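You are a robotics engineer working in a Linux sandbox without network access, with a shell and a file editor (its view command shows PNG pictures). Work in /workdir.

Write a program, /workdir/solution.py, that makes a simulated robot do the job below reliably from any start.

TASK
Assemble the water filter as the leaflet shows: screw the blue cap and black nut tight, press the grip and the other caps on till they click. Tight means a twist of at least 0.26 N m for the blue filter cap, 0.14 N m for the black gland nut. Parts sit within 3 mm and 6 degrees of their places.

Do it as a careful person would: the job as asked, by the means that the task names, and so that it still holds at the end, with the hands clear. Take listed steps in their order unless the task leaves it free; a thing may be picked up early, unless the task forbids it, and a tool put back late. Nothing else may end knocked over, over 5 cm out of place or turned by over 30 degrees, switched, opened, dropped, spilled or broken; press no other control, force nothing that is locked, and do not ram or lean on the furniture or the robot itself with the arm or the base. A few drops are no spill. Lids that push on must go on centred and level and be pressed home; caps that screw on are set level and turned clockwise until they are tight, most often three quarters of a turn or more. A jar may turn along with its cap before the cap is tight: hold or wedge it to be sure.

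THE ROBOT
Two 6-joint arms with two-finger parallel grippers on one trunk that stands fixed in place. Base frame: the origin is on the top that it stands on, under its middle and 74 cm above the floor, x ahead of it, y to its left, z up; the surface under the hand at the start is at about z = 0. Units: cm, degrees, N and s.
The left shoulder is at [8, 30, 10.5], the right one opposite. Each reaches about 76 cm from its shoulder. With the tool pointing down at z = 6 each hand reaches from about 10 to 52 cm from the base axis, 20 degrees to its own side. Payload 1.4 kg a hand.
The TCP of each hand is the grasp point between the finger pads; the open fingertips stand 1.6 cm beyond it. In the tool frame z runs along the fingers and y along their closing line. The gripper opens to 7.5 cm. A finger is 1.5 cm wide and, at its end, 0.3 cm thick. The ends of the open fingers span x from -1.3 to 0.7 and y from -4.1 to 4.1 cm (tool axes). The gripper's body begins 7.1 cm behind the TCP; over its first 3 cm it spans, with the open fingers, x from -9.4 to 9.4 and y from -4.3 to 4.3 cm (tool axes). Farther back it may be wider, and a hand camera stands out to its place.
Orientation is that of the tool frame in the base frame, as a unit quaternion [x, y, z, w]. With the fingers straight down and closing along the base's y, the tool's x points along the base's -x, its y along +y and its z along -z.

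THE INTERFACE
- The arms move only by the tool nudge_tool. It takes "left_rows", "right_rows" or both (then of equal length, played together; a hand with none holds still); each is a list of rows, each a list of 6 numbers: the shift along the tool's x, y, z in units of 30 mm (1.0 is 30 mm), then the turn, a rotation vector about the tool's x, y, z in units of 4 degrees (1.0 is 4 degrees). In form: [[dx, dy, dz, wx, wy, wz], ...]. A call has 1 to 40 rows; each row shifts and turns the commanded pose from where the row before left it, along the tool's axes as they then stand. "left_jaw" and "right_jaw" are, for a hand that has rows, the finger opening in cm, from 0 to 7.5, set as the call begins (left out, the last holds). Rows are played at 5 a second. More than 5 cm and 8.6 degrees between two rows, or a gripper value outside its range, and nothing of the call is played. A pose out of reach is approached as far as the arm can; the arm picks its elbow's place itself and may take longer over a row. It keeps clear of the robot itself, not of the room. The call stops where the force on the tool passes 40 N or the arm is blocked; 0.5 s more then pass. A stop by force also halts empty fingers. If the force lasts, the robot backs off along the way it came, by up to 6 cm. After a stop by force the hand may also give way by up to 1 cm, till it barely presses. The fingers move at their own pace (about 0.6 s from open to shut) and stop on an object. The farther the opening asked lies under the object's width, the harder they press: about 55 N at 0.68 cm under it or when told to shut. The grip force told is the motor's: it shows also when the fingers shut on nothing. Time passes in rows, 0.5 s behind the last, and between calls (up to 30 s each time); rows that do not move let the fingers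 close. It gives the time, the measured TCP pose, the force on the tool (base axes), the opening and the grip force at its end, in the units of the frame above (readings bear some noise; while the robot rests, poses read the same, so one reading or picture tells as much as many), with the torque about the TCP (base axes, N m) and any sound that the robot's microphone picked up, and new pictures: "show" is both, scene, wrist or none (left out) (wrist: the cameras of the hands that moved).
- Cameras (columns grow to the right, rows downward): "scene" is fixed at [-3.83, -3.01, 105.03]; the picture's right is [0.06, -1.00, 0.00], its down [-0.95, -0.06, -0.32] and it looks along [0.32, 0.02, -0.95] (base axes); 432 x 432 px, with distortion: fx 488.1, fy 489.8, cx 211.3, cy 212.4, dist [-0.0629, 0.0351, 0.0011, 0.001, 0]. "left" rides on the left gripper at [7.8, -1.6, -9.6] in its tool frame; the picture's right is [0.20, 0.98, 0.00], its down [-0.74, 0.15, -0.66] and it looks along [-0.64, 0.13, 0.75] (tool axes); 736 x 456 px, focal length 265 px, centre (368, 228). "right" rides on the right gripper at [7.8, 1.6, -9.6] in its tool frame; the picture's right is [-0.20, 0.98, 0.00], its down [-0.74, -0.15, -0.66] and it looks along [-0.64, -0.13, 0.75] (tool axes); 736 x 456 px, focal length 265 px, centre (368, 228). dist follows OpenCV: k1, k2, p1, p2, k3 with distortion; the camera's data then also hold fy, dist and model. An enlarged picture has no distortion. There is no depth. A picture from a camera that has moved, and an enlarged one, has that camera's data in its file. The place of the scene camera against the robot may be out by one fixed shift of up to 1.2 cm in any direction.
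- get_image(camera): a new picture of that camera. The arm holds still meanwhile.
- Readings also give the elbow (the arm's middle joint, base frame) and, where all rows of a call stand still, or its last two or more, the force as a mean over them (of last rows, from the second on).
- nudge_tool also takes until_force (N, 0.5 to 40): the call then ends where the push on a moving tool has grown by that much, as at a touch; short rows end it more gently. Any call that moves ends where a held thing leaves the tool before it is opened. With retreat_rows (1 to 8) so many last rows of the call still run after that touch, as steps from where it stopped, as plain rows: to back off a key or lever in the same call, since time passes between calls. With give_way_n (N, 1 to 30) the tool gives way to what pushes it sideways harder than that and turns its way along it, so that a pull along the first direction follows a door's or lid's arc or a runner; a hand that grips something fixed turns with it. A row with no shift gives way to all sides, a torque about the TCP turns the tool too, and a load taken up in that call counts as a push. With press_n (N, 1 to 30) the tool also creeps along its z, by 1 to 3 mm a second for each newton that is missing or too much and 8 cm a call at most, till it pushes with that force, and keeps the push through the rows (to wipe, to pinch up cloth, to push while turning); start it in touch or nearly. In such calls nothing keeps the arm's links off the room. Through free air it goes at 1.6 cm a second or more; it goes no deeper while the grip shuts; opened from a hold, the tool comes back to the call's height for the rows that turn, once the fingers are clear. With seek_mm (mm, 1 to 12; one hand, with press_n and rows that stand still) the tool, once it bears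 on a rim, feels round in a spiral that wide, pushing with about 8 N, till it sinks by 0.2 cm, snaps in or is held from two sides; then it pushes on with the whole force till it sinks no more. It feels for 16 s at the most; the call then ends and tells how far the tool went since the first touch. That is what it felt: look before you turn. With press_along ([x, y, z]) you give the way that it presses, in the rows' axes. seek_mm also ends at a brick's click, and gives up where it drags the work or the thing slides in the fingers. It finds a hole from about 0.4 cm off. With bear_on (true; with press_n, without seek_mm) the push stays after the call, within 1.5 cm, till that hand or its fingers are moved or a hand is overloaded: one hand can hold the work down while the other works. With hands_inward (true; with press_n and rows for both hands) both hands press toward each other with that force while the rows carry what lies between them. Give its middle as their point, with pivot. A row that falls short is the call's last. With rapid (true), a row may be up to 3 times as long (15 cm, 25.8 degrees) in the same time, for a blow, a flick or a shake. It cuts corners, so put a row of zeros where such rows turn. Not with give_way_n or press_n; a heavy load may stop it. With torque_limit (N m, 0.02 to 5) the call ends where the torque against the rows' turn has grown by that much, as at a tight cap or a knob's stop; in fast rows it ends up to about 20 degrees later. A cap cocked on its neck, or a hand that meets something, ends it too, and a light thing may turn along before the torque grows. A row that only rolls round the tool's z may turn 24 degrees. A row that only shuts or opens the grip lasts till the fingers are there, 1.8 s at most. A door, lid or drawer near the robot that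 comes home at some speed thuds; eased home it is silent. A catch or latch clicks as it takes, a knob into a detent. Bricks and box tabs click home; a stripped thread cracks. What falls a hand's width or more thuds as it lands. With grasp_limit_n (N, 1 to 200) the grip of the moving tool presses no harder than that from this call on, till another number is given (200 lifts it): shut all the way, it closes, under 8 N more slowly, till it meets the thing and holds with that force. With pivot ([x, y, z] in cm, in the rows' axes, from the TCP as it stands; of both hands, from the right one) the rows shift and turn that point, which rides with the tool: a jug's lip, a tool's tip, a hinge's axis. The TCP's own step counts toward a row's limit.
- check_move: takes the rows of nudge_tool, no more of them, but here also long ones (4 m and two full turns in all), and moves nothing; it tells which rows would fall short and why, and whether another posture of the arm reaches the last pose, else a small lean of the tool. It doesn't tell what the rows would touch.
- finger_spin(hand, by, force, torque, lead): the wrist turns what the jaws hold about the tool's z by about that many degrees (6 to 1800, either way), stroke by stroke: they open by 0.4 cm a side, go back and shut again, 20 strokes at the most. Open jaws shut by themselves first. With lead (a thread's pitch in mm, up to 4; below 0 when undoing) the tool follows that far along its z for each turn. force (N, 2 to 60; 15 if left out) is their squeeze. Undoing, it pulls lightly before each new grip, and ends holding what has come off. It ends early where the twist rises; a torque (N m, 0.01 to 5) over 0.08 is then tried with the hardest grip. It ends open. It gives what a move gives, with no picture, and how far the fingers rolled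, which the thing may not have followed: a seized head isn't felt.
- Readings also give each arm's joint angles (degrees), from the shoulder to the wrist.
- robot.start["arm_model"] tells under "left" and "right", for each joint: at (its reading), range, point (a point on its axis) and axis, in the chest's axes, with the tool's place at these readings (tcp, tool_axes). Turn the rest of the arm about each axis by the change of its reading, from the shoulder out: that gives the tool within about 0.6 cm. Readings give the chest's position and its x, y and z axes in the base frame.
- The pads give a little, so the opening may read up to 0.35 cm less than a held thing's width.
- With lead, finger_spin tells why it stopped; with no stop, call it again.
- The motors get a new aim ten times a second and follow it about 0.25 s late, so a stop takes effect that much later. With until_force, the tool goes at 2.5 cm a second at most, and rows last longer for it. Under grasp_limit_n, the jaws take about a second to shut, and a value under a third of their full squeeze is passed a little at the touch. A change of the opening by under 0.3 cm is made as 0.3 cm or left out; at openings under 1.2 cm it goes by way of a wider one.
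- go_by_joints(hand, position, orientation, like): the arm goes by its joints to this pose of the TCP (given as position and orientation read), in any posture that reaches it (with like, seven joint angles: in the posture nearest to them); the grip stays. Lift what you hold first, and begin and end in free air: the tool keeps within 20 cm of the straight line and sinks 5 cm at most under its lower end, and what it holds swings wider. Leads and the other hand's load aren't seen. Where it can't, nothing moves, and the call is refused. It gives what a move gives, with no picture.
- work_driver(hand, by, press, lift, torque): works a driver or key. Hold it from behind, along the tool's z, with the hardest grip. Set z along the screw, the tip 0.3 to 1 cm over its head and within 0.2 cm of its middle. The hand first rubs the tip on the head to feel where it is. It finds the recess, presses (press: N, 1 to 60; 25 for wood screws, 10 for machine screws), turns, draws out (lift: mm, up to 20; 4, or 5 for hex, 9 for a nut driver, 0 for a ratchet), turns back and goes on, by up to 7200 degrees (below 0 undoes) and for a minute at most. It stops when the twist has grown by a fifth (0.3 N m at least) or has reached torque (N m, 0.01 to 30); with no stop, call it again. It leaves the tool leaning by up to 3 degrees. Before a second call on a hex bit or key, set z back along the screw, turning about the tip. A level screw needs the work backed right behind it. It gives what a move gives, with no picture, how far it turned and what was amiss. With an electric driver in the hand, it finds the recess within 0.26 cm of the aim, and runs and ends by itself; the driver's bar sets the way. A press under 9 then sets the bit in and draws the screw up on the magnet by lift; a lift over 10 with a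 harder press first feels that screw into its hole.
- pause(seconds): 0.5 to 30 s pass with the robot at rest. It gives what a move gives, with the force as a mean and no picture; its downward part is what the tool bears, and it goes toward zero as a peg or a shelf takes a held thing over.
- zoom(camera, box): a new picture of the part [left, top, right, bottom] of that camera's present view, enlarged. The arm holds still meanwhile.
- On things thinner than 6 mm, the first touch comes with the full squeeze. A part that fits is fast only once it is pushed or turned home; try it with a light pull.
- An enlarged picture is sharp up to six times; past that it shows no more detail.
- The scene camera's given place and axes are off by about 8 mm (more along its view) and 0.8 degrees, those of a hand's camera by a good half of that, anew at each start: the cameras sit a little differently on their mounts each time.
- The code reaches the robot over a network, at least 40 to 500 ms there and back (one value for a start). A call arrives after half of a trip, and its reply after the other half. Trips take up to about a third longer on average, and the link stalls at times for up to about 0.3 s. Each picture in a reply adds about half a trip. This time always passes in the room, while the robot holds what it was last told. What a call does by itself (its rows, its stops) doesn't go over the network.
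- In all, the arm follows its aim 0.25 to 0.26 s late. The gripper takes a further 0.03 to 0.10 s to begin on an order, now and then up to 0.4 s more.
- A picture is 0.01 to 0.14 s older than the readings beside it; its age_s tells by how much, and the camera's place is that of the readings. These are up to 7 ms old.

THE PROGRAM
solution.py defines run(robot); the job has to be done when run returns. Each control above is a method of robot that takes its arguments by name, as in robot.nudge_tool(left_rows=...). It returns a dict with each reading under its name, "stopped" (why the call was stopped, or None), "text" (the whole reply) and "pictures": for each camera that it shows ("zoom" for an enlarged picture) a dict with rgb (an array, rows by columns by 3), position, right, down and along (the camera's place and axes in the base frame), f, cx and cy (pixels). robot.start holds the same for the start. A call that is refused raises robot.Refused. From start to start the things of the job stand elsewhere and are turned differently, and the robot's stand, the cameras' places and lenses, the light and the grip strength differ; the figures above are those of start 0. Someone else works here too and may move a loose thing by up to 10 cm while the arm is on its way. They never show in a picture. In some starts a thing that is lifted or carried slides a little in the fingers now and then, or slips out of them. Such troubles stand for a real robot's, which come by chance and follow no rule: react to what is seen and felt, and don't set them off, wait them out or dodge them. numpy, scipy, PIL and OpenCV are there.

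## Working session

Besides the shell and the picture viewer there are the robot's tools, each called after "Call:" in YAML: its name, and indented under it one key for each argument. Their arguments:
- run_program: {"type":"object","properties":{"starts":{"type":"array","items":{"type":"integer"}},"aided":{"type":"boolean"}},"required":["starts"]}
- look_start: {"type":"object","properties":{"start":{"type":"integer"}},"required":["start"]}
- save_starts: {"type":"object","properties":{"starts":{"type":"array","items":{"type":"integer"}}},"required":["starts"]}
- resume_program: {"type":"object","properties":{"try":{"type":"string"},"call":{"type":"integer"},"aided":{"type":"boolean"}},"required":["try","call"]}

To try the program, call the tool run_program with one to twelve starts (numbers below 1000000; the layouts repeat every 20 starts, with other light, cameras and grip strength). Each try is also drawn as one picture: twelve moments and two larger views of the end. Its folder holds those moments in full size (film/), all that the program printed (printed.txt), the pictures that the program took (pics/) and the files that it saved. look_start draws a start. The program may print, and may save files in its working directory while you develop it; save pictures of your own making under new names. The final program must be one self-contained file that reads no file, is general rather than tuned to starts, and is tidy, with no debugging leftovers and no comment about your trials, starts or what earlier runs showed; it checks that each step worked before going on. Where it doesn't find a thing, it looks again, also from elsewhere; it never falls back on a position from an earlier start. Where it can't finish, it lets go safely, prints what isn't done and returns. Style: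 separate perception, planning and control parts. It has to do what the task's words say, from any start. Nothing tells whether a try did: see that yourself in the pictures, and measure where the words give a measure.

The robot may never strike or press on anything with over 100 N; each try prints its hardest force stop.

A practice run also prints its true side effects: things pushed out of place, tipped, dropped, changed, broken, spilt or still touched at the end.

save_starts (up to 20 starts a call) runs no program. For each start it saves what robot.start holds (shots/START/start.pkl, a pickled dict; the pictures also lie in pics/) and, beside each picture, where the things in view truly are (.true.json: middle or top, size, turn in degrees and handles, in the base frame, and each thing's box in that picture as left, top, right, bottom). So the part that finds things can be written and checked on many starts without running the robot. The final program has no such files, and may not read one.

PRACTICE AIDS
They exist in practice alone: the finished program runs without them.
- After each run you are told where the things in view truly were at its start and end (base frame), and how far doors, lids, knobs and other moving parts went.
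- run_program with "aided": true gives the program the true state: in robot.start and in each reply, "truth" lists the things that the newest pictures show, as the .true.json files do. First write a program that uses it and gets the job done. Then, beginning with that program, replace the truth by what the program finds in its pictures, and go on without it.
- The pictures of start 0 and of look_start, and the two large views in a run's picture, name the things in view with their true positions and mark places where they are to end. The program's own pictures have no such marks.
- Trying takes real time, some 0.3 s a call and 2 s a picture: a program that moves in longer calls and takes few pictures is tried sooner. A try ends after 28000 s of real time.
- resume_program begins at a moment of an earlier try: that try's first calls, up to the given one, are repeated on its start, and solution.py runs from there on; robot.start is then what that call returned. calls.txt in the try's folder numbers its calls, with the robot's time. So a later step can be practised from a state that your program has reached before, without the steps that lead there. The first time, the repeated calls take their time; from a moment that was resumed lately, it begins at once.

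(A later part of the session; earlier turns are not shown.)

```bash
cd /workdir; cat src/f_look.py src/g_grasp.py src/i_moves.py
```

```text
from src.e_motion import *  # DEV
# =====================================================================================================================
# PLANNING: places to look from
# =====================================================================================================================

FOCAL, PICTURE = 265.0, np.array([736, 456])


def viewpoints(arm, target, distance, elevation, count=1200, seed=0, pixels=((250, 90), (490, 170))):
    """Reachable postures from which the hand's camera has the target in the free part of its picture."""
    rng = np.random.default_rng(seed)
    bearing, rise = rng.uniform(0, 2 * math.pi, count), rng.uniform(*elevation, count) * DEG
    back = np.c_[np.cos(bearing) * np.cos(rise), np.sin(bearing) * np.cos(rise), np.sin(rise)]
    sight = unit(np.c_[(rng.uniform(*pixels, (count, 2)) - PICTURE / 2) / FOCAL, np.ones(count)])
    aim = Rotation.from_rotvec(unit(np.cross(sight, -back)) * np.arccos(np.clip(-(sight * back).sum(1), -1, 1))[:, None])
    cameras = np.tile(np.eye(4), (count, 1, 1))
    cameras[:, :3, :3] = (Rotation.from_rotvec(back * rng.uniform(0, 2 * math.pi, (count, 1))) * aim).as_matrix()
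    cameras[:, :3, 3] = target + back * rng.uniform(*distance, (count, 1))
    q, leeway = arm.postures(cameras @ inv(arm.mount))
    return q[leeway > 3 * DEG], cameras[leeway > 3 * DEG]


def zoom_box(arm, points, pad=1.0, most=5.5):
    """The box of the arm's picture that holds these points with a margin (cm), or None if that is most of it."""
    q = apply(inv(arm.T @ arm.mount), points)
    q[:, 2] = np.maximum(q[:, 2], 2)
    pixels, margin = q[:, :2] / q[:, 2:] * FOCAL + PICTURE / 2, pad * FOCAL / q[:, 2:]
    low, high = np.clip((pixels - margin).min(0), 0, PICTURE), np.clip((pixels + margin).max(0), 0, PICTURE)
    share = max(((high - low) / PICTURE).max(), 1 / most)
    if share > 0.85:
        return None
    corner = np.clip((low + high - share * PICTURE) / 2, 0, (1 - share) * PICTURE)
    return [*corner, *(corner + share * PICTURE)]
from src.f_look import *  # DEV
# =====================================================================================================================
# PLANNING: grasps
# =====================================================================================================================

PAD, TIP = np.array([0, 0, 1.3]), np.array([0.5, 0, 1.6])
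SPINS = np.array([pose(R=rot(UP * a * DEG)) for a in range(0, 360, 10)])
HOVER, STANDOFF, JAW_ROOM, RELEASE_ROOM = 0.7, 4.0, 2.4, 1.0


def grasp(part, lean, height=None):
    """The part's pose in the tool frame, with the fingers leaning from its axis by so many degrees."""
    R = rot(Y * (math.pi + lean * DEG))
    return pose(PAD - R[:, 2] * (part.grip_at if height is None else height), R)


def grasps(part):
    """Ways to hold a part, each with a cost. A ring is held by its wall, with its hole to either side."""
    if part.wall:
        return [(shifted(grasp(part, lean, 0.5 + abs(lean) / 110), Y * side * (part.radius - part.wall / 2)), abs(lean) / 12)
                for lean in range(-10, 26, 5) for side in (1, -1)]
    best = 5 if part.mirror else 17
    return [(grasp(part, lean), abs(lean - best) / 20) for lean in range(-10, 66, 5)]


def between_pads(part, in_hand, meant):
    """The part's pose in the tool frame once the closing fingers have centred it."""
    axis, held = unit(in_hand[:3, 2] * (1, 0, 1)), apply(in_hand, UP * part.grip_at)
    return aligned(meant, (held[0], meant[1, 3], held[2]) - axis * part.grip_at, axis)


def backed_off(T, by):
    """Hand poses drawn back, half along the fingers and half upward."""
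    T = np.array(T)
    T[..., :3, 3] += by * unit(UP - T[..., :3, 2])
    return T


def raised(T, by):
    T = np.array(T)
    T[..., 2, 3] += by
    return T


def comfort(arm, ways, gap, things, least=0.12):
    """Rates ways (n x k poses of the hand) by joint leeway and free room; -inf where one isn't passable."""
    score, n = np.full(len(ways), -np.inf), np.arange(len(ways))
    q, leeway = arm.postures(ways[:, 0])
    room = np.full(len(ways), 9.0)
    for k in range(ways.shape[1]):
        if k:
            q, more = arm.postures(ways[n, k])
            leeway = np.minimum(leeway, more)
        n, q, leeway, room = (a[leeway > 2 * LIMIT_MARGIN] for a in (n, q, leeway, room))
        if not len(n):
            return score
        balls = arm.balls(q, gap, load=False)
        room = np.minimum(room, np.minimum(clearance(balls, things), clearance(balls[:, :FINGERS_FROM], things) - 0.5))
    score[n] = np.where(room > least, np.minimum(leeway / DEG, 15) / 10 + 1.5 * np.minimum(room, 1), -np.inf)
    return score


def release_height(part, in_hand):
    """How low the part's foot can go before the fingertips come down on what takes it."""
    if part.rest:
        return part.seat
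    tips = apply(inv(in_hand), [(0.62, 0, 1.6), (-0.55, 0, 1.6)])[:, 2].min()
    return max(part.seat, part.entry + 0.2 - tips)


def fitting_scores(arm, part, in_hand, things):
    """Rates each spin of the part about its axis for putting it in its place."""
    low = release_height(part, in_hand)
    levels = [low, (low + part.over) / 2, max(part.over, low) + HOVER + 0.8]
    ways = np.stack([pose((*part.site, z)) @ SPINS @ inv(in_hand) for z in levels], axis=1)
    ways = np.concatenate([ways, backed_off(ways[:, :1], 3.0)], axis=1)
    return comfort(arm, ways, part.width + RELEASE_ROOM, things, 0.05)


def handling_scores(arm, part, poses, in_hand, things):
    """Rates each of many poses for taking the part up from it, or setting it down in it, with this grasp."""
    hands = poses @ inv(in_hand)
    ways = np.stack([hands, backed_off(hands, 1.5), backed_off(hands, STANDOFF), raised(hands, 3.0)], axis=1)
    return comfort(arm, ways, min(part.width + JAW_ROOM, 7.5), things)


@dataclass
class Plan:
    """A way to get hold of a part: the arm, the part's pose in its tool frame, and the hand's pose."""

    score: float = -np.inf
    arm: Arm = None
    in_hand: np.ndarray = None
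    hand: np.ndarray = None

    def __bool__(self):
        return bool(self.score > -np.inf)

    def __lt__(self, other):
        return self.score < other.score


def picking_plan(arm, part, T, in_hand, things):
    scores, hands = handling_scores(arm, part, T @ SPINS, in_hand, things), T @ SPINS @ inv(in_hand)
    for missed in part.misses:
        scores -= 2.0 * ((hands[:, :3, :3] * missed[:3, :3]).sum((1, 2)) > 1 + 2 * math.cos(35 * DEG))
    return Plan(scores.max(), arm, in_hand, hands[scores.argmax()])


def direct_plan(arms, part, T, things):
    """The best grasp with which one hand can both take the part from the pose T and put it in its place."""
    best = Plan()
    for arm, (in_hand, cost) in itertools.product(arms, grasps(part)):
        plan = picking_plan(arm, part, T, in_hand, things)
        if plan:
            plan.score += fitting_scores(arm, part, in_hand, things).max() - cost
            best = max(best, plan)
    return best


def free_spots(arm, part, things, count=12):
    """Places on the board or the table with room for the part, between the arm and the pump body."""
    room = math.hypot(part.radius, part.height / 2) + 1.2
    disc = np.array([(r * math.cos(a), r * math.sin(a), 0.5) for r in (0, room / 2, room) for a in np.arange(12) * 30 * DEG])
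    spots = np.array([(x, y, z) for x, z in ((-13.5, 0), (-2.5, BOARD_TOP), (3, BOARD_TOP), (8.5, BOARD_TOP))
                      for y in range(-38, 39, 4) if not z or over_board(np.array([x, y])) > room - 1])
    spots = spots[np.min([thing.gap(spots[:, None] + disc) for thing in things], axis=(0, 2)) > 0.45]
    handy = 0.6 * apply(arm.work, arm.chain.points[0]) * (0.2, 1, 0)
    return spots[np.argsort(np.linalg.norm(spots - handy, axis=1) - 3 * spots[:, 2])[:count]]


def laid(part, spots, lean):
    """Poses in which the part touches the top at each spot, leaning by so many degrees toward each bearing."""
    T = pose(R=rot(Y * lean * DEG))
    T = shifted(T, -part.middle(T) * (1, 1, 0) - UP * apply(T, part.corners)[:, 2].min())
    return np.concatenate([pose(spot) @ SPINS @ T for spot in spots])


def lean_of(in_hand):
    return math.degrees(math.atan2(-in_hand[0, 2], -in_hand[2, 2]))


def setting_plan(arms, arm, part, in_hand, things):
    """Where to set a held part down so that the next grasp is a better one: upright if it can be, else on its side.

    Returns a rating, the pose in which to let go and the pose into which the part then settles."""
    spots, held = free_spots(arm, part, things), lean_of(in_hand)
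    sign, steady = math.copysign(1, held), math.degrees(math.atan2(part.width, part.height)) - 18
    for rest in ((0, 90 * sign) if abs(held) > 40 else (0,)) if len(spots) else ():
        settled = laid(part, spots, rest)
        leans = [rest + sign * off for off in range(0, 31, 10) if off <= max(steady, 0) and -50 < held - rest - sign * off < 70]
        if not leans:
            continue
        poses = np.array([laid(part, spots, lean) for lean in leans])
        scores = np.array([handling_scores(arm, part, each, in_hand, things) - abs(lean - rest) / 12
                           for lean, each in zip(leans, poses)])
        if rest:
            scores += np.max([handling_scores(arm, part, settled @ SPINS[18 * (lean * sign < 0)], grasp(part, lean), things)
                              - abs(lean) / 8 for lean in (-50, -45, 45, 55, 60, 65)], axis=0)
        for _ in range(4):
            level, k = np.unravel_index(scores.argmax(), scores.shape)
            if scores[level, k] > -np.inf and (rest or direct_plan(arms, part, settled[k], things)):
                return scores[level, k], poses[level, k], settled[k]
            scores.reshape(len(leans), len(spots), -1)[:, k // len(SPINS)] = -np.inf
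    return -np.inf, None, None


def any_setting(arm, part, in_hand, things):
    """A pose in which the held part can be let go on a free spot, however it then falls; or None."""
    spots = free_spots(arm, part, things)
    if not len(spots):
        return None
    poses = np.concatenate([laid(part, spots, lean_of(in_hand) - pitch) for pitch in (0, 20, 40)])
    scores = handling_scores(arm, part, poses, in_hand, things) + poses[:, 2, 2]
    return poses[scores.argmax()] if scores.max() > -np.inf else None


def turning_plan(arms, part, things):
    """The best grasp for taking up a part that has to be set down once more before it can be put in."""
    best = Plan()
    for arm, sign in itertools.product(arms, (1, -1)):
        plans = (picking_plan(arm, part, part.T, grasp(part, sign * lean), things) for lean in range(0, 181, 5))
        for plan in itertools.islice(filter(None, plans), 0, 5, 2):
            plan.score += setting_plan(arms, arm, part, plan.in_hand, things)[0]
            best = max(best, plan)
    return best


def pushing_plan(arms, part, things):
    """The best way to press on top of a part in its place with the fingertips."""
    best = Plan()
    for arm, lean in itertools.product(arms, range(10, 46, 5)):
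        in_hand = shifted(grasp(part, lean, part.shoulder), TIP - PAD)
        hands = part.T @ SPINS @ inv(in_hand)
        scores = comfort(arm, np.stack([raised(hands, z) for z in (-0.5, 1, 3)], axis=1), part.straddle, things, 0.05)
        best = max(best, Plan(scores.max() - lean / 20, arm, in_hand, hands[scores.argmax()]))
    return best


def stroke_plan(arms, part, things):
    """The grasp with which a hand can turn a cap the farthest clockwise in one stroke, and how far that is."""
    best, reach = Plan(), 0
    for arm in arms:
        for lean in range(0, 36, 5):
            in_hand = grasp(part, lean)
            hands = pose((*part.site, part.rest)) @ SPINS @ inv(in_hand)
            ways = np.stack([hands, raised(hands, part.seat - part.rest), backed_off(hands, 2.5)], axis=1)
            free = comfort(arm, ways, part.width + RELEASE_ROOM, things, 0.1) > -np.inf
            for k in np.flatnonzero(free):
                steps = min(int(np.argmin(np.r_[np.roll(free, -k - 1)[::-1], False])) - 1, 19)
                score = steps - abs(lean - 10) / 6
                if score > best.score and steps > 2:
                    best, reach = Plan(score, arm, in_hand, hands[k]), steps * 10 * DEG
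    return best, reach
from src.h_eyes import *  # DEV
# =====================================================================================================================
# CONTROL: getting about
# =====================================================================================================================

PARKED = np.radians([0, -15, 95, 65, 90, 0])


class Mover:
    def __init__(self, rig, bench, eyes):
        self.rig, self.bench, self.eyes = rig, bench, eyes
        self.seeds = itertools.count()

    def other_balls(self, arm):
        other = self.rig.other(arm)
        return other.balls(other.q[None])[0]

    def travel(self, arm, q, shoo=True):
        """Takes the arm to a posture round all that is in the way. Returns whether it found a way."""
        other = self.rig.other(arm)
        if shoo and clearance(arm.balls(q[None]), [], self.other_balls(arm))[0] < 4:
            self.park(other)
        path = find_path(arm, q, self.bench.obstacles(), self.other_balls(arm))
        if path is None:
            return shoo and self.park(other) and self.travel(arm, q, False)
        pace = (4.2, 7.6) if arm.held is None else (3.0, 6.0)
        stopped = self.rig.follow(arm, path, *pace)
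        if stopped or np.abs(arm.q - q).max() > 5 * DEG:
            raise Trouble(f"the {arm.side} arm was held up on its way: {stopped}")
        return True

    def room(self, arm, gap=None):
        return clearance(arm.balls(arm.q[None], gap), self.bench.obstacles())[0]

    def go(self, arm, T, jaw=None):
        """Takes the hand to a pose. The fingers get the opening `jaw` before they leave, if there is room for it."""
        if jaw is not None and jaw < arm.gap - 0.3 and self.room(arm, jaw) > 0.3:
            self.rig.jaw(arm, jaw)
        q, leeway = arm.postures(T[None])
        if leeway[0] < 0 or not self.travel(arm, q[0]):
            raise Trouble(f"the {arm.side} arm finds no way")
        if jaw is not None and abs(min(jaw, 7.5) - arm.gap) > 0.3:
            self.rig.jaw(arm, jaw)

    def get_clear(self, arm):
        """Draws the hand back from whatever it is close to. A held part is lifted straight out."""
        if arm.held is None and arm.grip > 8:
            self.rig.jaw(arm, arm.gap + RELEASE_ROOM + 0.4)
        for _ in range(6):
            if self.room(arm) > 0.5:
                break
            self.rig.straight(arm, backed_off(arm.T, 2.0) if arm.held is None else raised(arm.T, 2.0))

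    def park(self, arm):
        return np.abs(arm.q - PARKED).max() < 3 * DEG or self.travel(arm, PARKED, False)

    def settle(self, arm, goal, point, tolerance=0.07, tries=3):
        """Moves straight to the goal, and takes up what friction leaves over at a point of the tool."""
        for _ in range(tries):
            self.rig.straight(arm, goal, 1.0, 3.0)
            miss = twist_between(arm.T, goal, apply(arm.T, point))
            LOG("settle", miss[:3], miss[3:] / DEG, arm.force)  # DBG
            if norm(miss[:3]) < tolerance and norm(miss[3:]) < 0.8 * DEG:
                break

    def look_at(self, arm, points, distance, elevation, screens, cost=None, keep_off=None):
        """Takes the arm to where its camera sees the points well past the screens. Returns whether there is such a place."""
        target = np.mean(points, axis=0)
        q, cameras = viewpoints(arm, target, distance, elevation, 5000, next(self.seeds))
        camera = arm.T @ arm.mount
        seen = apply(inv(camera), target)
        if (distance[0] < seen[2] < distance[1] and norm(seen[:2] / seen[2] - (0, -0.35)) < 0.45
                and elevation[0] < 90 - angle(camera[:3, 3] - target, UP) / DEG < elevation[1]):
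            q, cameras = np.vstack([q, arm.q]), np.vstack([cameras, camera[None]])
        eyes = cameras[:, :3, 3]
        costs = 0.25 * np.abs(q - arm.q).sum(1) - 0.5 * np.all(q == arm.q, axis=1) + (0 if cost is None else cost(eyes))
        rated = []
        for k in np.argsort(costs)[:400]:
            if len(rated) > 3 and costs[k] > min(rated)[0]:
                break
            if clearance(arm.balls(q[k][None]), self.bench.obstacles(), keep_off)[0] > 2.0:
                hidden = np.mean(cast(screens, eyes[k], unit(points - eyes[k]))[0] < np.linalg.norm(points - eyes[k], axis=1) - 0.3)
                if hidden < 0.8:
                    rated.append((costs[k] + 4 * hidden, k))
        for _, k in sorted(rated)[:5]:
            if np.all(q[k] == arm.q) or self.travel(arm, q[k], keep_off is None):
                return True
        return False
```

```bash
cd /workdir; cat src/k_skills.py src/l_job.py
```

```text
from src.j_find import *  # DEV
# =====================================================================================================================
# CONTROL: taking a part and putting it in its place
# =====================================================================================================================

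LEAD = 0.26 / (2 * math.pi)   # of both threads, cm for each radian
TWIST_NOISE = 0.2             # N m that the joints' friction may add to the reading


class Fitter:
    def __init__(self, rig, bench, eyes, mover):
        self.rig, self.bench, self.eyes, self.mover = rig, bench, eyes, mover
        self.arms = list(rig.arms.values())

    def aim_at(self, part, plan):
        """Stands off from the part and measures it with the hand's own camera. Returns the hand's pose for the grasp."""
        arm, hand = plan.arm, plan.hand
        self.mover.go(arm, backed_off(hand, STANDOFF), part.width + JAW_ROOM)
        view = self.eyes.locate(arm)
        for attempt in range(0 if part.mirror else 3):
            part.last_seen = part.middle()
            if not (self.eyes.refit(arm, part) if part.upheld or attempt else self.eyes.recognise(arm, part, view)):
                raise Trouble(f"the {part.name} isn't seen where it was")
            flip = part.reversible and part.T[:3, 2] @ (hand @ plan.in_hand)[:3, 2] < 0
            part.T = part.T @ pose(UP * part.height, rot(X * math.pi)) if flip else part.T
            T = aligned(hand @ plan.in_hand, part.T[:3, 3], part.T[:3, 2])
            change, hand = twist_between(hand, T @ inv(plan.in_hand)), T @ inv(plan.in_hand)
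            if (norm(change[:3]) > 2.5 or norm(change[3:]) > 15 * DEG
                    or handling_scores(arm, part, T[None], plan.in_hand, self.bench.obstacles(part))[0] == -np.inf):
                return None
            if norm(backed_off(hand, STANDOFF)[:3, 3] - arm.T[:3, 3]) < 0.6:
                break
            self.rig.straight(arm, backed_off(hand, STANDOFF))
        return hand

    def take(self, part, plan):
        """Takes the part up, unless it turns out to lie so that the plan won't do."""
        arm = plan.arm
        part.misses.append(plan.hand)
        hand = self.aim_at(part, plan)
        if hand is None:
            part.misses.pop()
            return
        if self.rig.straight(arm, hand, 1.0, 3.0, until_force=18):
            self.rig.straight(arm, backed_off(hand, STANDOFF))
            raise Trouble(f"the fingers were stopped on their way to the {part.name}")
        self.mover.settle(arm, hand, PAD, 0.12)
        self.rig.play(arm, [STILL] * 6, 0, grasp_limit_n=part.squeeze)
        LOG("gripped", arm.gap, arm.grip, arm.force)  # DBG
        if not arm.holds(part):
            self.rig.jaw(arm, part.width + JAW_ROOM)
            self.rig.straight(arm, backed_off(arm.T, STANDOFF))
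            raise Trouble(f"the fingers missed the {part.name}")
        part.in_hand = between_pads(part, inv(arm.T) @ part.T, plan.in_hand)
        lift = max(3.0, part.over + HOVER - part.T[2, 3]) if self.bench.at_site(part) else 3.0
        arm.held, part.T, part.placed = part, None, False
        self.rig.straight(arm, raised(arm.T, lift), 0.8)
        self.check_hold(arm)
        part.misses = []
        if not part.mirror:
            self.eyes.in_hand(arm, 1.0)
        LOG("lifted", arm.gap, arm.grip, twist_between(plan.in_hand, aligned(plan.in_hand, part.in_hand[:3, 3], part.in_hand[:3, 2]), PAD))  # DBG

    def check_hold(self, arm):
        if not arm.holds(arm.held):
            raise Trouble(f"the {arm.held.name} has slipped out")

    def let_go(self, arm):
        part = arm.held
        part.T = arm.carried()
        self.rig.jaw(arm, part.width + (0.6 if part.wall else RELEASE_ROOM))
        arm.held = None
        self.rig.straight(arm, raised(arm.T, 2.5) if part.wall else backed_off(arm.T, 3.0))

    def set_down(self, arm):
        """Puts the held part on a free spot, from where it can be taken in a better way."""
        part, things = arm.held, self.bench.obstacles()
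        _, T, settled = setting_plan(self.arms, arm, part, part.in_hand, things)
        if T is None:
            T = settled = any_setting(arm, part, part.in_hand, things)
        if T is None:
            raise Trouble(f"there is nowhere to put the {part.name} down")
        LOG("SET DOWN", part.middle(T), tilt(T) / DEG, tilt(settled) / DEG)  # DBG
        hand = T @ inv(part.in_hand)
        self.mover.go(arm, raised(hand, 2.5))
        self.check_hold(arm)
        self.eyes.locate(arm)
        if not part.mirror:
            self.eyes.in_hand(arm, 1.5)
        sunk = apply(T, part.corners)[:, 2].min() - apply(hand @ part.in_hand, part.corners)[:, 2].min()
        self.mover.settle(arm, raised(hand, sunk + 0.6), PAD, 0.12, 2)
        self.lower(arm, arm.carried()[2, 3] - 0.65)
        self.let_go(arm)
        part.T, part.upheld = settled, False

    def bring(self, arm):
        """Carries the part over its place, and has the other hand watch from the side. Returns the watchers."""
        part = arm.held
        scores = fitting_scores(arm, part, part.in_hand, self.bench.obstacles())
        if scores.max() == -np.inf:
            raise Trouble(f"the {part.name} can't be put in as it is held")
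        mouth = self.bench.mouth(part)
        over = pose((*mouth[:2], part.over + HOVER)) @ SPINS[scores.argmax()] @ inv(part.in_hand)
        self.mover.go(arm, raised(over, 0.8))
        self.check_hold(arm)
        self.eyes.locate(arm)
        return [] if part.mirror else self.watch(arm, mouth, raised(over, part.entry + 0.4 - part.over - HOVER))

    def watch(self, arm, mouth, hand):
        part, watcher = arm.held, self.rig.other(arm)
        own = unit(((hand @ arm.mount)[:3, 3] - mouth)[:2])
        low = raised(hand, release_height(part, part.in_hand) - part.entry - 0.4)
        sweep = arm.balls(arm.postures(np.array([arm.T, hand, low, backed_off(hand, 3)]))[0]).reshape(-1, 4)
        ring = apply(hand @ part.in_hand, [(part.radius * math.cos(a), part.radius * math.sin(a), z)
                                           for a in np.arange(12) * 30 * DEG for z in (0, min(part.height, 2))])
        screens = [BODY, arm.hand().at(hand)] + self.bench.loose() + [
            p.thing() for p in self.bench.parts if p.placed and p.site != part.site]

        def cost(eyes):
            sight = unit(eyes - mouth)
            return 3 * (unit(sight[:, :2]) @ own) ** 2 + 2 * sight[:, 2] ** 2 + 0.04 * np.linalg.norm(eyes - mouth, axis=1)

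        if not self.mover.look_at(watcher, ring, (17, 48), (8, 65), screens, cost, sweep):
            return []
        self.eyes.locate(watcher)
        LOG("watcher", (watcher.T @ watcher.mount)[:3, 3] - mouth, "own", own)  # DBG
        return [watcher]

    def upright_at(self, arm, foot):
        """The hand's pose that holds its part upright with the foot there."""
        return aligned(arm.carried(), foot) @ inv(arm.held.in_hand)

    def line_up(self, arm, watchers, z, slack=1.5, over=None):
        """Corrects the held part's pose till the cameras show it upright and in line with what takes it."""
        part = arm.held
        for attempt in range(6):
            aim = self.bench.mouth(part)[:2] if over is None else over
            self.mover.settle(arm, self.upright_at(arm, np.r_[aim, z]), part.in_hand[:3, 3], 0.08, 2)
            self.check_hold(arm)
            T = self.eyes.compare(arm, watchers, slack if attempt == 0 else 0.7)
            if T is None:
                raise Trouble(f"the {part.name} can't be seen in the hand")
            aim = self.bench.mouth(part)[:2] if over is None else over
            LOG("line_up", T[:3, 3] - np.r_[aim, z], swing(UP, T[:3, 2]) / DEG)  # DBG
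            if norm(T[:2, 3] - aim) < 0.09 + 0.02 * attempt and tilt(T) < (1.2 + 0.3 * attempt) * DEG and abs(T[2, 3] - z) < 0.25:
                return
        raise Trouble(f"the {part.name} won't line up")

    def lower(self, arm, z):
        """Lowers the held part straight down, softly. Returns whether its foot got to that height."""
        goal = raised(arm.T, z - arm.carried()[2, 3])
        stopped = self.rig.straight(arm, goal, 0.5, until_force=18)
        short = arm.T[2, 3] - goal[2, 3]
        LOG("lower", z, "short", short, stopped, arm.force)  # DBG
        if stopped or short > 0.3:
            self.rig.through(arm, [raised(arm.T, 0.1)], bearing=True)
            return False
        return True

    def enter(self, arm, watchers):
        """Gets the foot of the part into, or over, what takes it."""
        part = arm.held
        low = part.rest or release_height(part, part.in_hand)
        for _ in range(4):
            self.line_up(arm, watchers, part.entry + 0.4)
            z = max(low, part.entry - 0.7)
            if self.lower(arm, z):
                T = self.eyes.compare(arm, watchers)
                LOG("entered", None if T is None else (T[:3, 3] - np.r_[self.bench.mouth(part)[:2], z], swing(UP, T[:3, 2]) / DEG))  # DBG
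                if T is not None and T[2, 3] < z + 0.35 and norm(T[:2, 3] - self.bench.mouth(part)[:2]) < 0.3 and tilt(T) < 5 * DEG:
                    return
            self.rig.straight(arm, raised(arm.T, part.entry + 0.8 - min(z, arm.carried()[2, 3])))
        raise Trouble(f"the {part.name} won't go in")

    def put_in(self, arm):
        """Puts the held part in its place. A part that clicks is pressed home; a screw cap is left on its thread."""
        part, watchers = arm.held, self.bring(arm)
        low = part.rest or release_height(part, part.in_hand)
        clicks = self.rig.clicks
        if part.mirror:
            self.mover.settle(arm, self.upright_at(arm, np.r_[part.site, low]), PAD, 0.1)
            self.check_hold(arm)
        elif part.wall:
            self.line_up(arm, watchers, part.entry + 0.4)
            self.line_up(arm, watchers, low - 0.1, 0.7)
        else:
            self.enter(arm, watchers)
            if part.onto is not None and part.onto.wobbles and part.finish == "screw":
                part.onto.T = pose((*part.site, part.onto.T[2, 3]))
                self.line_up(arm, watchers, RIM + 0.4, 1.0, np.array(part.site))
            if arm.carried()[2, 3] > low + 0.5:
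                self.rig.straight(arm, self.upright_at(arm, np.r_[self.bench.mouth(part)[:2], low + 0.3]), 0.8, until_force=18)
            self.lower(arm, low)
        if part.finish == "click":
            part.fast = self.press(arm, clicks, 24)
        self.let_go(arm)
        part.upheld = True
        return watchers

    def press(self, arm, clicks, force):
        """Presses down, a little more each time, till it clicks or that force is reached. Returns whether it clicked."""
        hand = arm.T
        for depth in np.arange(0.3, 4.3, 0.3):
            if self.rig.clicks > clicks:
                break
            stopped = self.rig.through(arm, [raised(hand, -depth)], bearing=True)
            LOG("press", depth, hand[2, 3] - arm.T[2, 3], arm.force, stopped)  # DBG
            if stopped or arm.force[2] > force or hand[2, 3] - arm.T[2, 3] > 1.2 + 0.04 * max(arm.force[2], 0):
                break
        self.rig.through(arm, [raised(arm.T, 0.1)], bearing=True)
        return self.rig.clicks > clicks

    def push(self, part):
        """Presses on top of a part that is in its place but not home, with the fingertips. Returns the arm."""
        plan = pushing_plan(self.arms, part, self.bench.obstacles(part))
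        if not plan:
            raise Trouble(f"no hand can press on the {part.name}")
        arm, clicks = plan.arm, self.rig.clicks
        self.mover.go(arm, raised(plan.hand, 3), part.straddle)
        self.eyes.locate(arm)
        self.mover.settle(arm, raised(plan.hand, 0.3), TIP, 0.1)
        self.rig.straight(arm, plan.hand, 0.5)
        part.fast = self.press(arm, clicks, 32 if part.finish == "click" else 11) or part.fast
        self.rig.straight(arm, raised(plan.hand, 3))
        return arm

    def screw(self, part):
        """Turns a cap that lies on its thread clockwise, stroke by stroke, till it is tight."""
        plan, reach = stroke_plan(self.arms, part, self.bench.obstacles(part))
        if not plan:
            raise Trouble(f"no hand can turn the {part.name}")
        arm, centre = plan.arm, np.r_[part.site, part.rest]
        LOG("strokes", arm.side, tilt(inv(plan.in_hand) @ pose(R=rot(X * math.pi))) / DEG, reach / DEG)  # DBG
        self.mover.park(self.rig.other(arm))
        self.mover.go(arm, backed_off(plan.hand, 2.5), part.width + RELEASE_ROOM + 0.4)
        self.eyes.locate(arm)
        stalls = 0
        for count in range(math.ceil(4.5 * 2 * math.pi / reach)):
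            sunk = min(max(part.turned - math.pi, 0) * LEAD, part.rest - part.seat)
            start = raised(plan.hand, -sunk)
            self.mover.settle(arm, start, PAD, 0.12, 2)
            self.rig.play(arm, [STILL] * 3, 0, grasp_limit_n=200)
            held = arm.holds(part)
            done, twist = self.stroke(arm, part, raised(start, -0.15), centre, reach) if held else (0.0, 0.0)
            part.turned, stalls = part.turned + done, stalls + (done < reach / 2)
            LOG("stroke", done / DEG, part.turned / DEG, twist, arm.gap, (arm.T @ plan.in_hand)[:3, 3])  # DBG
            self.rig.jaw(arm, part.width + RELEASE_ROOM + 0.4)
            part.fast = twist > part.twist + TWIST_NOISE
            if part.fast or stalls > 2 or not held:
                break
            if count == 0:
                self.eyes.locate(arm)
            self.rig.through(arm, arc(arc(start, centre, -done)[-1], centre, done), 4.0, 7.6)
        self.rig.straight(arm, backed_off(arm.T, 2.5))
        return arm

    def stroke(self, arm, part, start, centre, reach):
        """One clockwise stroke. Returns how far the hand turned, and the twist that the cap then bore at rest."""
        def progress():
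            return (twist_between(arm.T, start)[5] + 20 * DEG) % (2 * math.pi) - 20 * DEG

        def way(begin, end):
            return arc(arc(start, centre, -begin, -begin * LEAD)[-1], centre, begin - end, (begin - end) * LEAD)

        stopped = self.rig.through(arm, way(0, reach), 2.0, 6.0, bearing=True, torque_limit=0.2)
        begun, aim, twist = progress(), progress(), 0.0
        LOG("   turn", aim / DEG, arm.twist_on(centre), arm.force, bool(stopped))  # DBG
        for _ in range(16 if stopped else 0):
            if twist > part.twist + 1.6 * TWIST_NOISE or aim > reach + 6 * DEG or (twist < 0.12 and aim > begun + 9 * DEG):
                break
            step = (2.5 if twist < part.twist + 0.08 else 1.6) * DEG
            stopped = self.rig.through(arm, way(aim, aim + step), bearing=True)
            aim, twist = aim + step, max(twist, arm.twist_on(centre))
            LOG("   tighten", aim / DEG, progress() / DEG, arm.twist_on(centre), arm.force, stopped)  # DBG
            if stopped:
                break
        self.rig.through(arm, [arm.T], bearing=True)
        return progress(), twist
from src.k_skills import *  # DEV
# =====================================================================================================================
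# THE JOB: what to do next, and checking that it worked
# =====================================================================================================================

STEPS_PER_PART = 18
SETBACKS = (Trouble, np.linalg.LinAlgError)


class Job:
    def __init__(self, robot):
        self.rig, self.bench = Rig(robot), Bench()
        self.eyes = Eyes(self.rig, self.bench)
        self.mover = Mover(self.rig, self.bench, self.eyes)
        self.finder = Finder(self.rig, self.bench, self.eyes, self.mover)
        self.fitter = Fitter(self.rig, self.bench, self.eyes, self.mover)
        self.arms = list(self.rig.arms.values())
        self.last_arm = self.arms[0]
        self.tries = collections.Counter()

    def count(self, part, step):
        """Counts a try at a step. Returns how many came before it."""
        self.tries[part, step] += 1
        return self.tries[part, step] - 1

    def fit(self, part):
        """Works on a part till it is home. Returns whether it is."""
        for _ in range(STEPS_PER_PART):
            if part.done or self.tries[part, "search"] > 4 or self.tries[part, "fasten"] > 3:
                break
            try:
                self.advance(part)
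            except SETBACKS as trouble:
                print(f"{part.name}: {trouble}")
                TROUBLE(trouble)  # DBG
                self.recover()
        return part.done

    def advance(self, part):
        holder = next((arm for arm in self.arms if arm.held is part), None)
        if holder is not None:
            self.place(holder, part)
        elif part.T is None:
            self.find(part)
        elif part.placed:
            self.fasten(part)
        elif self.bench.at_site(part):
            self.mend(part)
        else:
            self.pick(part)

    def find(self, part):
        if self.count(part, "search") == 0 and part.stand is not None and part.in_hand is None:
            self.suppose_at_rest(part)
            return
        self.finder.search([part], [self.last_arm], part.last_seen)
        if part.T is None:
            self.tries[part, "search"] += 2
            self.suppose_at_rest(part)
            raise Trouble(f"the {part.name} isn't seen anywhere on the table")

    def suppose_at_rest(self, part):
        """A part that isn't on the table may be in its stand or in its place: that is where to look next."""
        in_stand = part.stand is not None and part.in_hand is None
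        part.T, part.upheld = pose(part.stand if in_stand else (*part.site, part.seat)), True

    def pick(self, part):
        things = self.bench.obstacles(part)
        plan = direct_plan(self.arms, part, part.T, things) or turning_plan(self.arms, part, things)
        if not plan:
            part.last_seen, part.T = part.middle(), None
            raise Trouble(f"no hand can take the {part.name} as it seems to lie")
        LOG("PLAN", part.name, plan.arm.side, lean_of(plan.in_hand), plan.score)  # DBG
        self.last_arm, self.tries[part, "put in"] = plan.arm, 0
        self.fitter.take(part, plan)

    def place(self, arm, part):
        fits = fitting_scores(arm, part, part.in_hand, self.bench.obstacles()).max() > -np.inf
        if fits and -20 < lean_of(part.in_hand) < 72 and self.count(part, "put in") < 2:
            self.check(part, [arm] + self.fitter.put_in(arm))
        else:
            self.fitter.set_down(arm)

    def fasten(self, part):
        self.count(part, "fasten")
        SAVE(self, "fasten")  # DBG
        self.last_arm = self.fitter.screw(part) if part.finish == "screw" else self.fitter.push(part)
        self.check(part, [self.last_arm])
        if not part.fast:
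            raise Trouble(f"the {part.name} isn't tight yet" if part.finish == "screw" else f"the {part.name} didn't click")

    def mend(self, part):
        """Deals with a part that is at its place but doesn't sit right: it is pushed down if level, else taken off."""
        if self.count(part, "mend") == 0 or part.mirror or part.fast or part.turned:
            self.check(part, [])
        elif tilt(part.T) < 9 * DEG and part.T[2, 3] > part.seat and self.count(part, "push") < 2 and part.finish != "screw":
            self.check(part, [self.fitter.push(part)])
        else:
            self.pick(part)

    def check(self, part, arms):
        """Looks whether the part sits in its place: with these arms as they stand, and else from elsewhere."""
        highest = part.rest if part.finish == "screw" else part.seat
        meant, seen = pose((*part.site, part.seat if part.fast else highest)), None
        part.last_seen = meant[:3, 3]
        if part.mirror:
            part.T, part.placed = meant, True
            return
        for attempt in range(3):
            if attempt or not arms:
                arms = self.finder.look_over(part, meant)
            T = self.eyes.inspect(arms, part, meant) if arms else None
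            LOG("seated", part.name, None if T is None else (T[:3, 3], swing(UP, T[:3, 2]) / DEG))  # DBG
            if T is None:
                continue
            seen, off = T, norm(T[:2, 3] - part.site)
            if off < 0.6 and part.seat - 0.3 < T[2, 3] < highest + 0.3 and tilt(T) < 5.5 * DEG:
                part.fast = part.fast and T[2, 3] < part.seat + 0.3
                part.T, part.placed = meant if part.fast or off > 0.15 else T, True
                return
        part.T, part.placed = meant if part.fast or part.turned else seen, False
        raise Trouble(f"the {part.name} doesn't sit in its place")

    def recover(self):
        """Takes note of what has left the fingers, and gets both hands into free air."""
        for arm in self.arms:
            part = arm.held
            if part is not None and not arm.holds(part):
                part.last_seen, arm.held, self.last_arm = part.middle(arm.carried()), None, arm
                if norm(part.last_seen[:2] - part.site) < 1.5:
                    self.suppose_at_rest(part)
            with contextlib.suppress(Trouble):
                self.mover.get_clear(arm)

    def leave(self):
        """Puts down whatever is still held, and takes both hands away."""
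        for arm in self.arms * 2:
            try:
                if arm.held is not None:
                    self.fitter.set_down(arm)
                self.mover.get_clear(arm)
                self.mover.park(arm)
            except Trouble:
                self.recover()


def run(robot):
    job = Job(robot)
    try:
        job.finder.survey()
        for part in job.bench.parts:
            SAVE(job, part.name)  # DBG
            if not job.fit(part):
                break
    except SETBACKS as trouble:
        print(trouble)
        TROUBLE(trouble)  # DBG
    job.leave()
    undone = [part.name for part in job.bench.parts if not part.done]
    print("Not done: " + ", ".join(undone) if undone else "The water filter is assembled.")
```

```bash
cd /workdir; cat src/h_eyes.py src/j_find.py
```

```text
from src.g_spot import *  # DEV
# =====================================================================================================================
# PERCEPTION: what is known of the bench, and measuring with the hands' cameras
# =====================================================================================================================

class Bench:
    """Where everything is believed to be, in the work frame."""

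    def __init__(self):
        self.parts = leaflet_parts()
        self.base = np.eye(4)
        self.leaflet = None
        self.board_found = False
        self.unknown_height = 13.0

    @property
    def furniture(self):
        return [TABLE.at(self.base), POST.at(self.base)] + ([] if self.leaflet is None else [LEAFLET.at(self.leaflet)])

    @property
    def ground(self):
        return [BOARD] + self.furniture[:1] + self.furniture[2:]

    def landmarks(self, without=None):
        return [BOARD, BODY] + [part.thing() for part in self.parts if part.placed and not part.wobbles and part is not without]

    def loose(self, without=None):
        return [part.thing() for part in self.parts
                if part.T is not None and (part.wobbles or not part.placed) and part is not without]

    def things(self, without=None):
        return self.furniture + (self.landmarks(without) + self.loose(without) if self.board_found else [])

    def obstacles(self, without=None):
        """The things, and the room that things not yet found may take up."""
        unknown = [BACK_OF_TABLE.at(self.base)] if self.leaflet is None else []
        if self.unknown_height:
            unknown.append(Thing([box(OTHER, (12, 80), (-90, 70), (0, self.unknown_height))], self.base))
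        return self.things(without) + unknown

    def at_site(self, part):
        return part.upheld and part.T is not None and norm(part.T[:2, 3] - part.site) < 2

    def mouth(self, part):
        """The middle of the opening, or of the pin's end, that takes the part."""
        if part.onto is None:
            return np.r_[part.site, part.entry]
        return apply(part.onto.T, UP * part.onto.height)


class Eyes:
    def __init__(self, rig, bench):
        self.rig, self.bench = rig, bench

    def hands(self, without=None):
        arms = self.rig.arms.values()
        return [arm.hand() for arm in arms] + [arm.held.thing(arm.carried()) for arm in arms if arm.held not in (None, without)]

    def others(self, part):
        return self.bench.things(part) + self.hands(part)

    def find_mount(self, arm):
        """Measures where the camera sits, from the look of its own fingers."""
        tips = apply(arm.T, [(0, s * (arm.gap / 2 + 1), z) for s in (1, -1) for z in (2.5, -3)])
        views = [self.rig.picture(arm), self.rig.picture(arm, zoom_box(arm, tips, 0.6))]
        for view in views:
            view.T, view.labels = arm.told_mount, np.uint8(np.where(cv2.blur(view.rgb, (3, 3)).max(2) < 90, DARK, OTHER))
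        scenes, fits = [(view, [Thing([PALM])]) for view in views], []
        for seed, shift in enumerate(sorted(itertools.product((0, 1.3, -1.3), repeat=3), key=norm)):
            fingers = Thing(hand_solids(arm.gap), pose(shift))
            fits.append(Fit([fingers], scenes[:1], shift, spread(0.6, 0.5)).search(seed).refine())
            fit = max(fits, key=lambda each: each.score)
            if seed > 2 and fit.support > 0.62:
                break
        fit.scenes = scenes
        fit.refine((4, 3, 2, 1.5, 1.2))
        arm.mount = inv(fit.T) @ arm.told_mount
        DBG("mount", arm.side, fit)  # DBG
        return fit.support > 0.45

    def board_fit(self, arm, view, tries, slack=1.0):
        prior = arm.pose_doubt() * 1.5 + spread(0.05 * slack, 0.1 * slack)
        scene = (view, self.bench.furniture + self.bench.loose() + self.hands())
        return best_fit(self.bench.landmarks(), [scene], arm.T[:3, 3], prior, tries, 0.7)

    def locate(self, arm, tries=3):
        """Takes a whole picture, and learns from the board in it where the hand truly is."""
        view = self.rig.picture(arm)
        fit = self.board_fit(arm, view, tries)
        DBG("locate", arm.side, fit)  # DBG
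        arm.located = fit.support > (0.5 if fit.count > 50 else 0.72) and fit.count > 20
        if not arm.located and fit.points > 120:
            fit = self.board_fit(arm, view, 8, 14)
            DBG("relocate", arm.side, fit)  # DBG
            arm.located = fit.support > 0.6 and fit.count > 80
            arm.doubt = arm.doubt + 0.3 * arm.first_doubt * arm.located
        if arm.located:
            arm.learn(inv(fit.motion) @ arm.T, fit.prior, fit.cov)
            view.T = arm.T @ arm.mount
        return view

    def close_up(self, arm, points, pad=0.8):
        return self.rig.picture(arm, zoom_box(arm, points, pad))

    def examine(self, arm, part, view, pixel, least):
        """Takes a close look at what a whole view shows at a pixel. Returns the part's pose, if it is the part."""
        things = self.bench.things(part)
        poses = rest_poses(part, view, pixel, things)
        if part.T is not None:
            poses.insert(0, (part.T, BOARD_TOP * (apply(part.T, part.corners)[:, 2].min() > BOARD_TOP / 2)))
        if not poses:
            return None
        close = self.close_up(arm, [part.middle(T) for T, _ in poses], math.hypot(part.radius, part.height / 2) + 0.8)
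        fit = make_out(part, (close, self.others(part)), poses, things)
        DBG("examine", part.name, fit)  # DBG
        LOG("   made out", part.middle(fit.T), tilt(fit.T) / DEG)  # DBG
        return fit.T if convincing(part, fit, least) else None

    def recognise(self, arm, part, view):
        """Makes out anew how a loose part lies, from near by. Returns whether it is still there."""
        mark = apply(part.T, UP * (part.marks[-1] if part.marks else part.height / 2))
        part.T = self.examine(arm, part, view, view.project(mark), 0.6)
        return part.T is not None

    def refit(self, arm, part):
        """Measures a part that should be about where it was. Returns whether it is there."""
        view = self.close_up(arm, apply(part.T, part.corners), 1.3)
        level = tilt(part.T) < 3 * DEG
        prior = part_spread(part.T, (0.4, 0.4, 0.1 if level else 0.3), 0.7 if level else 3)
        fit = part_fit(part, part.T, [(view, self.others(part))], part.middle(), prior)
        DBG("refit", part.name, fit)  # DBG
        part.T = fit.T if fit.support > 0.5 else None
        return part.T is not None

    def in_hand(self, arm, slack):
        """Measures anew how the held part sits in the fingers."""
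        part = arm.held
        view = self.close_up(arm, apply(arm.carried(), part.corners))
        turn = frame_change(arm.T[:3, :3])
        prior = turn @ spread((0.25, 0.08, 0.25), (1, 4, 1)) @ turn.T * slack ** 2
        fit = part_fit(part, arm.carried(), [(view, self.others(part))], apply(arm.T, PAD), prior)
        DBG("inhand", part.name, fit)  # DBG
        if fit.support > 0.45:
            part.in_hand = inv(arm.T) @ fit.T
        return fit.support > 0.45

    def at_work(self, arms, part, T):
        """Close views of a part at the pose T and of what takes it, each squared with the assembly's own edges."""
        mouth, onto = self.bench.mouth(part), part.onto
        reach = 2.6 if part.site == BIG else 1.7
        rim = np.array([(*np.add(part.site, (x, y)), z) for x in (-reach, reach) for y in (-reach, reach)
                        for z in (mouth[2], min(mouth[2], RIM + 1.5 * (part.site == BIG)) - 2)])
        corners = apply(T, part.corners)
        points = np.vstack([rim, corners[corners[:, 2] > rim[:, 2].min()]])
        views = []
        for arm in arms:
            view = self.close_up(arm, points, 0.5)
            scene = (view, self.bench.furniture + self.bench.loose(part) + self.hands(part) + [part.thing(T)])
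            fit = best_fit(self.bench.landmarks(part), [scene], mouth, spread(0.12, 0.25))
            DBG("square", arm.side, fit)  # DBG
            if fit.support > 0.35:
                view.T = inv(fit.motion) @ view.T
            views.append(view)
        if onto is not None and onto.wobbles and T[2, 3] > part.entry:
            others = self.bench.things(onto) + self.hands(part) + [part.thing(T)]
            fit = part_fit(onto, onto.T, [(view, others) for view in views], onto.T[:3, 3], part_spread(onto.T, 0.02, 3), 4)
            DBG("pin", onto.name, fit)  # DBG
            if fit.support > 0.4:
                onto.T = fit.T
        return [(view, self.others(part)) for view in views]

    def compare(self, holder, watchers, slack=1.0):
        """Measures the held part against what takes it, from all these cameras. Returns its pose, or None."""
        part = holder.held
        scenes = self.at_work([holder] + watchers, part, holder.carried())
        T = holder.carried()
        for doubt, enough in ((slack, 0.4), (4.0, 0.5)):
            fit = part_fit(part, T, scenes, apply(holder.T, PAD), part_spread(T, 0.2 * doubt, 2 * doubt))
            DBG("compare", part.name, fit)  # DBG
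            if fit.support > enough:
                part.in_hand = inv(holder.T) @ fit.T
                return fit.T
        return None

    def inspect(self, arms, part, guess):
        """Measures a part that was put in its place and let go. Returns its pose, or None."""
        scenes = self.at_work(arms, part, guess)
        if part.wobbles:
            fit = part_fit(part, guess, scenes, guess[:3, 3], part_spread(guess, (0.04, 0.04, 0.7), 3), 5)
        else:
            fit = part_fit(part, guess, scenes, apply(guess, UP * part.height * 0.8), part_spread(guess, (0.15, 0.15, 0.5), 2), 4)
        DBG("inspect", part.name, fit)  # DBG
        return fit.T if fit.support > 0.4 else None
from src.i_moves import *  # DEV
# =====================================================================================================================
# PERCEPTION: looking round for the board, the leaflet and the parts
# =====================================================================================================================

class Finder:
    PLACES = np.array([(12, 12), (12, -10), (12, 38), (12, -34), (-7, 38), (-8, -34), (-7, 16), (-8, -12)], float)

    def __init__(self, rig, bench, eyes, mover):
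        self.rig, self.bench, self.eyes, self.mover = rig, bench, eyes, mover
        self.arms = list(rig.arms.values())
        self.stations = []

    def wake(self):
        """Lifts both hands off the table, and measures where their cameras sit."""
        rows = [[0, 0, -0.5, 0, 0, 0]] + [[0, 0, -0.5, 0, -1, 0]] * 4
        self.rig.call("nudge_tool", left_rows=rows, right_rows=rows)
        for arm in self.arms:
            for x in (30, 38, 24):
                if self.eyes.find_mount(arm):
                    break
                self.mover.look_at(arm, np.array([(x, 30 if arm.side == "left" else -30, 0)]), (30, 40), (58, 88), [])

    def set_base(self, base, doubt):
        self.bench.base = base
        for arm in self.arms:
            arm.set_work(base, doubt, doubt)

    def find_board(self):
        for x, y in ((34, 12), (30, 6), (38, 18), (34, 22)):
            for arm, side in zip(self.arms, (1, -1)):
                self.mover.look_at(arm, apply(self.bench.base, [(x, side * y, 0)]), (34, 44), (58, 88), [])
            views = [self.rig.picture(arm) for arm in self.arms]
            middle = board_guess([(view, self.eyes.hands()) for view in views])
            guesses = [pose((3, 0, 0)) @ inv(middle @ pose(R=rot(UP * flip))) @ self.bench.base for flip in (0, math.pi)]
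            scores = []
            for base in guesses:
                self.set_base(base, 0 if scores else 1.5)
                for arm, view in zip(self.arms, views):
                    view.T = arm.T @ arm.mount
                scores.append(sum(self.eyes.board_fit(arm, view, 4).score for arm, view in zip(self.arms, views)))
            self.set_base(guesses[np.argmax(scores)], 0)
            LOG("board", inv(self.bench.base)[:3, 3], scores)  # DBG
            views = [self.eyes.locate(arm, 8) for arm in self.arms]
            if all(arm.located for arm in self.arms):
                self.bench.board_found = True
                for arm, view in zip(self.arms, views):
                    arm.gains = white_balance(view, self.eyes.hands())
                return
        raise Trouble("the board with the pump body can't be found")

    def staleness(self, eyes):
        return sum(3 * np.exp(-(np.linalg.norm(eyes - eye, axis=1) / 10) ** 2) for eye in self.stations)

    def overlook(self, place, elevation=(58, 88)):
        """Brings a camera over a place, from where none has looked yet. Returns its arm, or None."""
        for arm in self.arms[::1 if place[1] > 0 else -1]:
            if self.mover.look_at(arm, np.r_[place, 0][None], (28, 40), elevation, [], self.staleness):
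                self.stations.append((arm.T @ arm.mount)[:3, 3])
                return arm
        return None

    def look_over(self, part, T):
        """Brings a camera to a fresh, near view of a part at the pose T. Returns a list of the arm that has it."""
        top = apply(T, part.corners)
        top = top[top[:, 2] > top[:, 2].max() - 0.5]
        for arm in self.arms[::1 if len(self.stations) % 2 else -1]:
            if self.mover.look_at(arm, top, (16, 30), (22, 55), self.bench.things(part), self.staleness):
                self.stations.append((arm.T @ arm.mount)[:3, 3])
                self.eyes.locate(arm)
                return [arm]
        return []

    def find_leaflet(self):
        scenes = []
        for place in self.PLACES[:4]:
            arm = self.overlook(place)
            if arm is not None:
                scenes.append((self.eyes.locate(arm), self.eyes.hands() + [BOARD, BODY]))
            if len(scenes) > 1:
                fit = leaflet_fit(scenes)
                DBG("leaflet", "", fit)  # DBG
                self.bench.leaflet = fit.T if fit.support > 0.5 else None
                if fit.support > 0.65:
                    break

    def scan(self, arm, parts):
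        """Looks for the parts in what the arm's camera now shows."""
        view, ground = self.eyes.locate(arm), None
        links = self.mover.other_balls(arm)[:12]
        for part in sorted(parts, key=lambda each: -each.radius):
            if ground is None:
                ground = open_ground(view, self.bench.ground, self.bench.landmarks()[1:] + self.bench.loose() + self.eyes.hands())
            pixels = [pixel for pixel in patches(view, part, ground)
                      if apply(inv(self.bench.base), view.on_level(pixel, 1))[0] > 12
                      and np.all(np.linalg.norm(np.cross(links[:, :3] - view.eye, view.rays(pixel)), axis=1) > links[:, 3])]
            for pixel in pixels[:3]:
                part.T, part.upheld = self.eyes.examine(arm, part, view, pixel, 0.78), False
                if part.T is not None:
                    LOG("FOUND", part.name, part.middle(), tilt(part.T) / DEG)  # DBG
                    ground = None
                    break

    def search(self, parts, arms=(), near=None, rounds=3):
        """Looks for parts from where these arms are, then round a point, then all over the table, ever more from the side."""
        def missing():
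            return [part for part in parts if part.T is None]

        for arm in arms:
            if missing():
                self.scan(arm, missing())
        places = np.roll(self.PLACES, -2, axis=0)
        if near is not None:
            self.stations = []
            places = np.vstack([near[:2], near[:2], places[np.argsort(np.linalg.norm(places - near[:2], axis=1))]])
        for elevation, place in itertools.product(((58, 88), (42, 70), (35, 88))[:rounds], places):
            if not missing():
                break
            arm = self.overlook(place, elevation)
            if arm is not None:
                self.scan(arm, missing())

    def survey(self):
        self.wake()
        self.find_board()
        self.find_leaflet()
        self.search(self.bench.parts, self.arms, rounds=2)
        self.bench.unknown_height = 0
```

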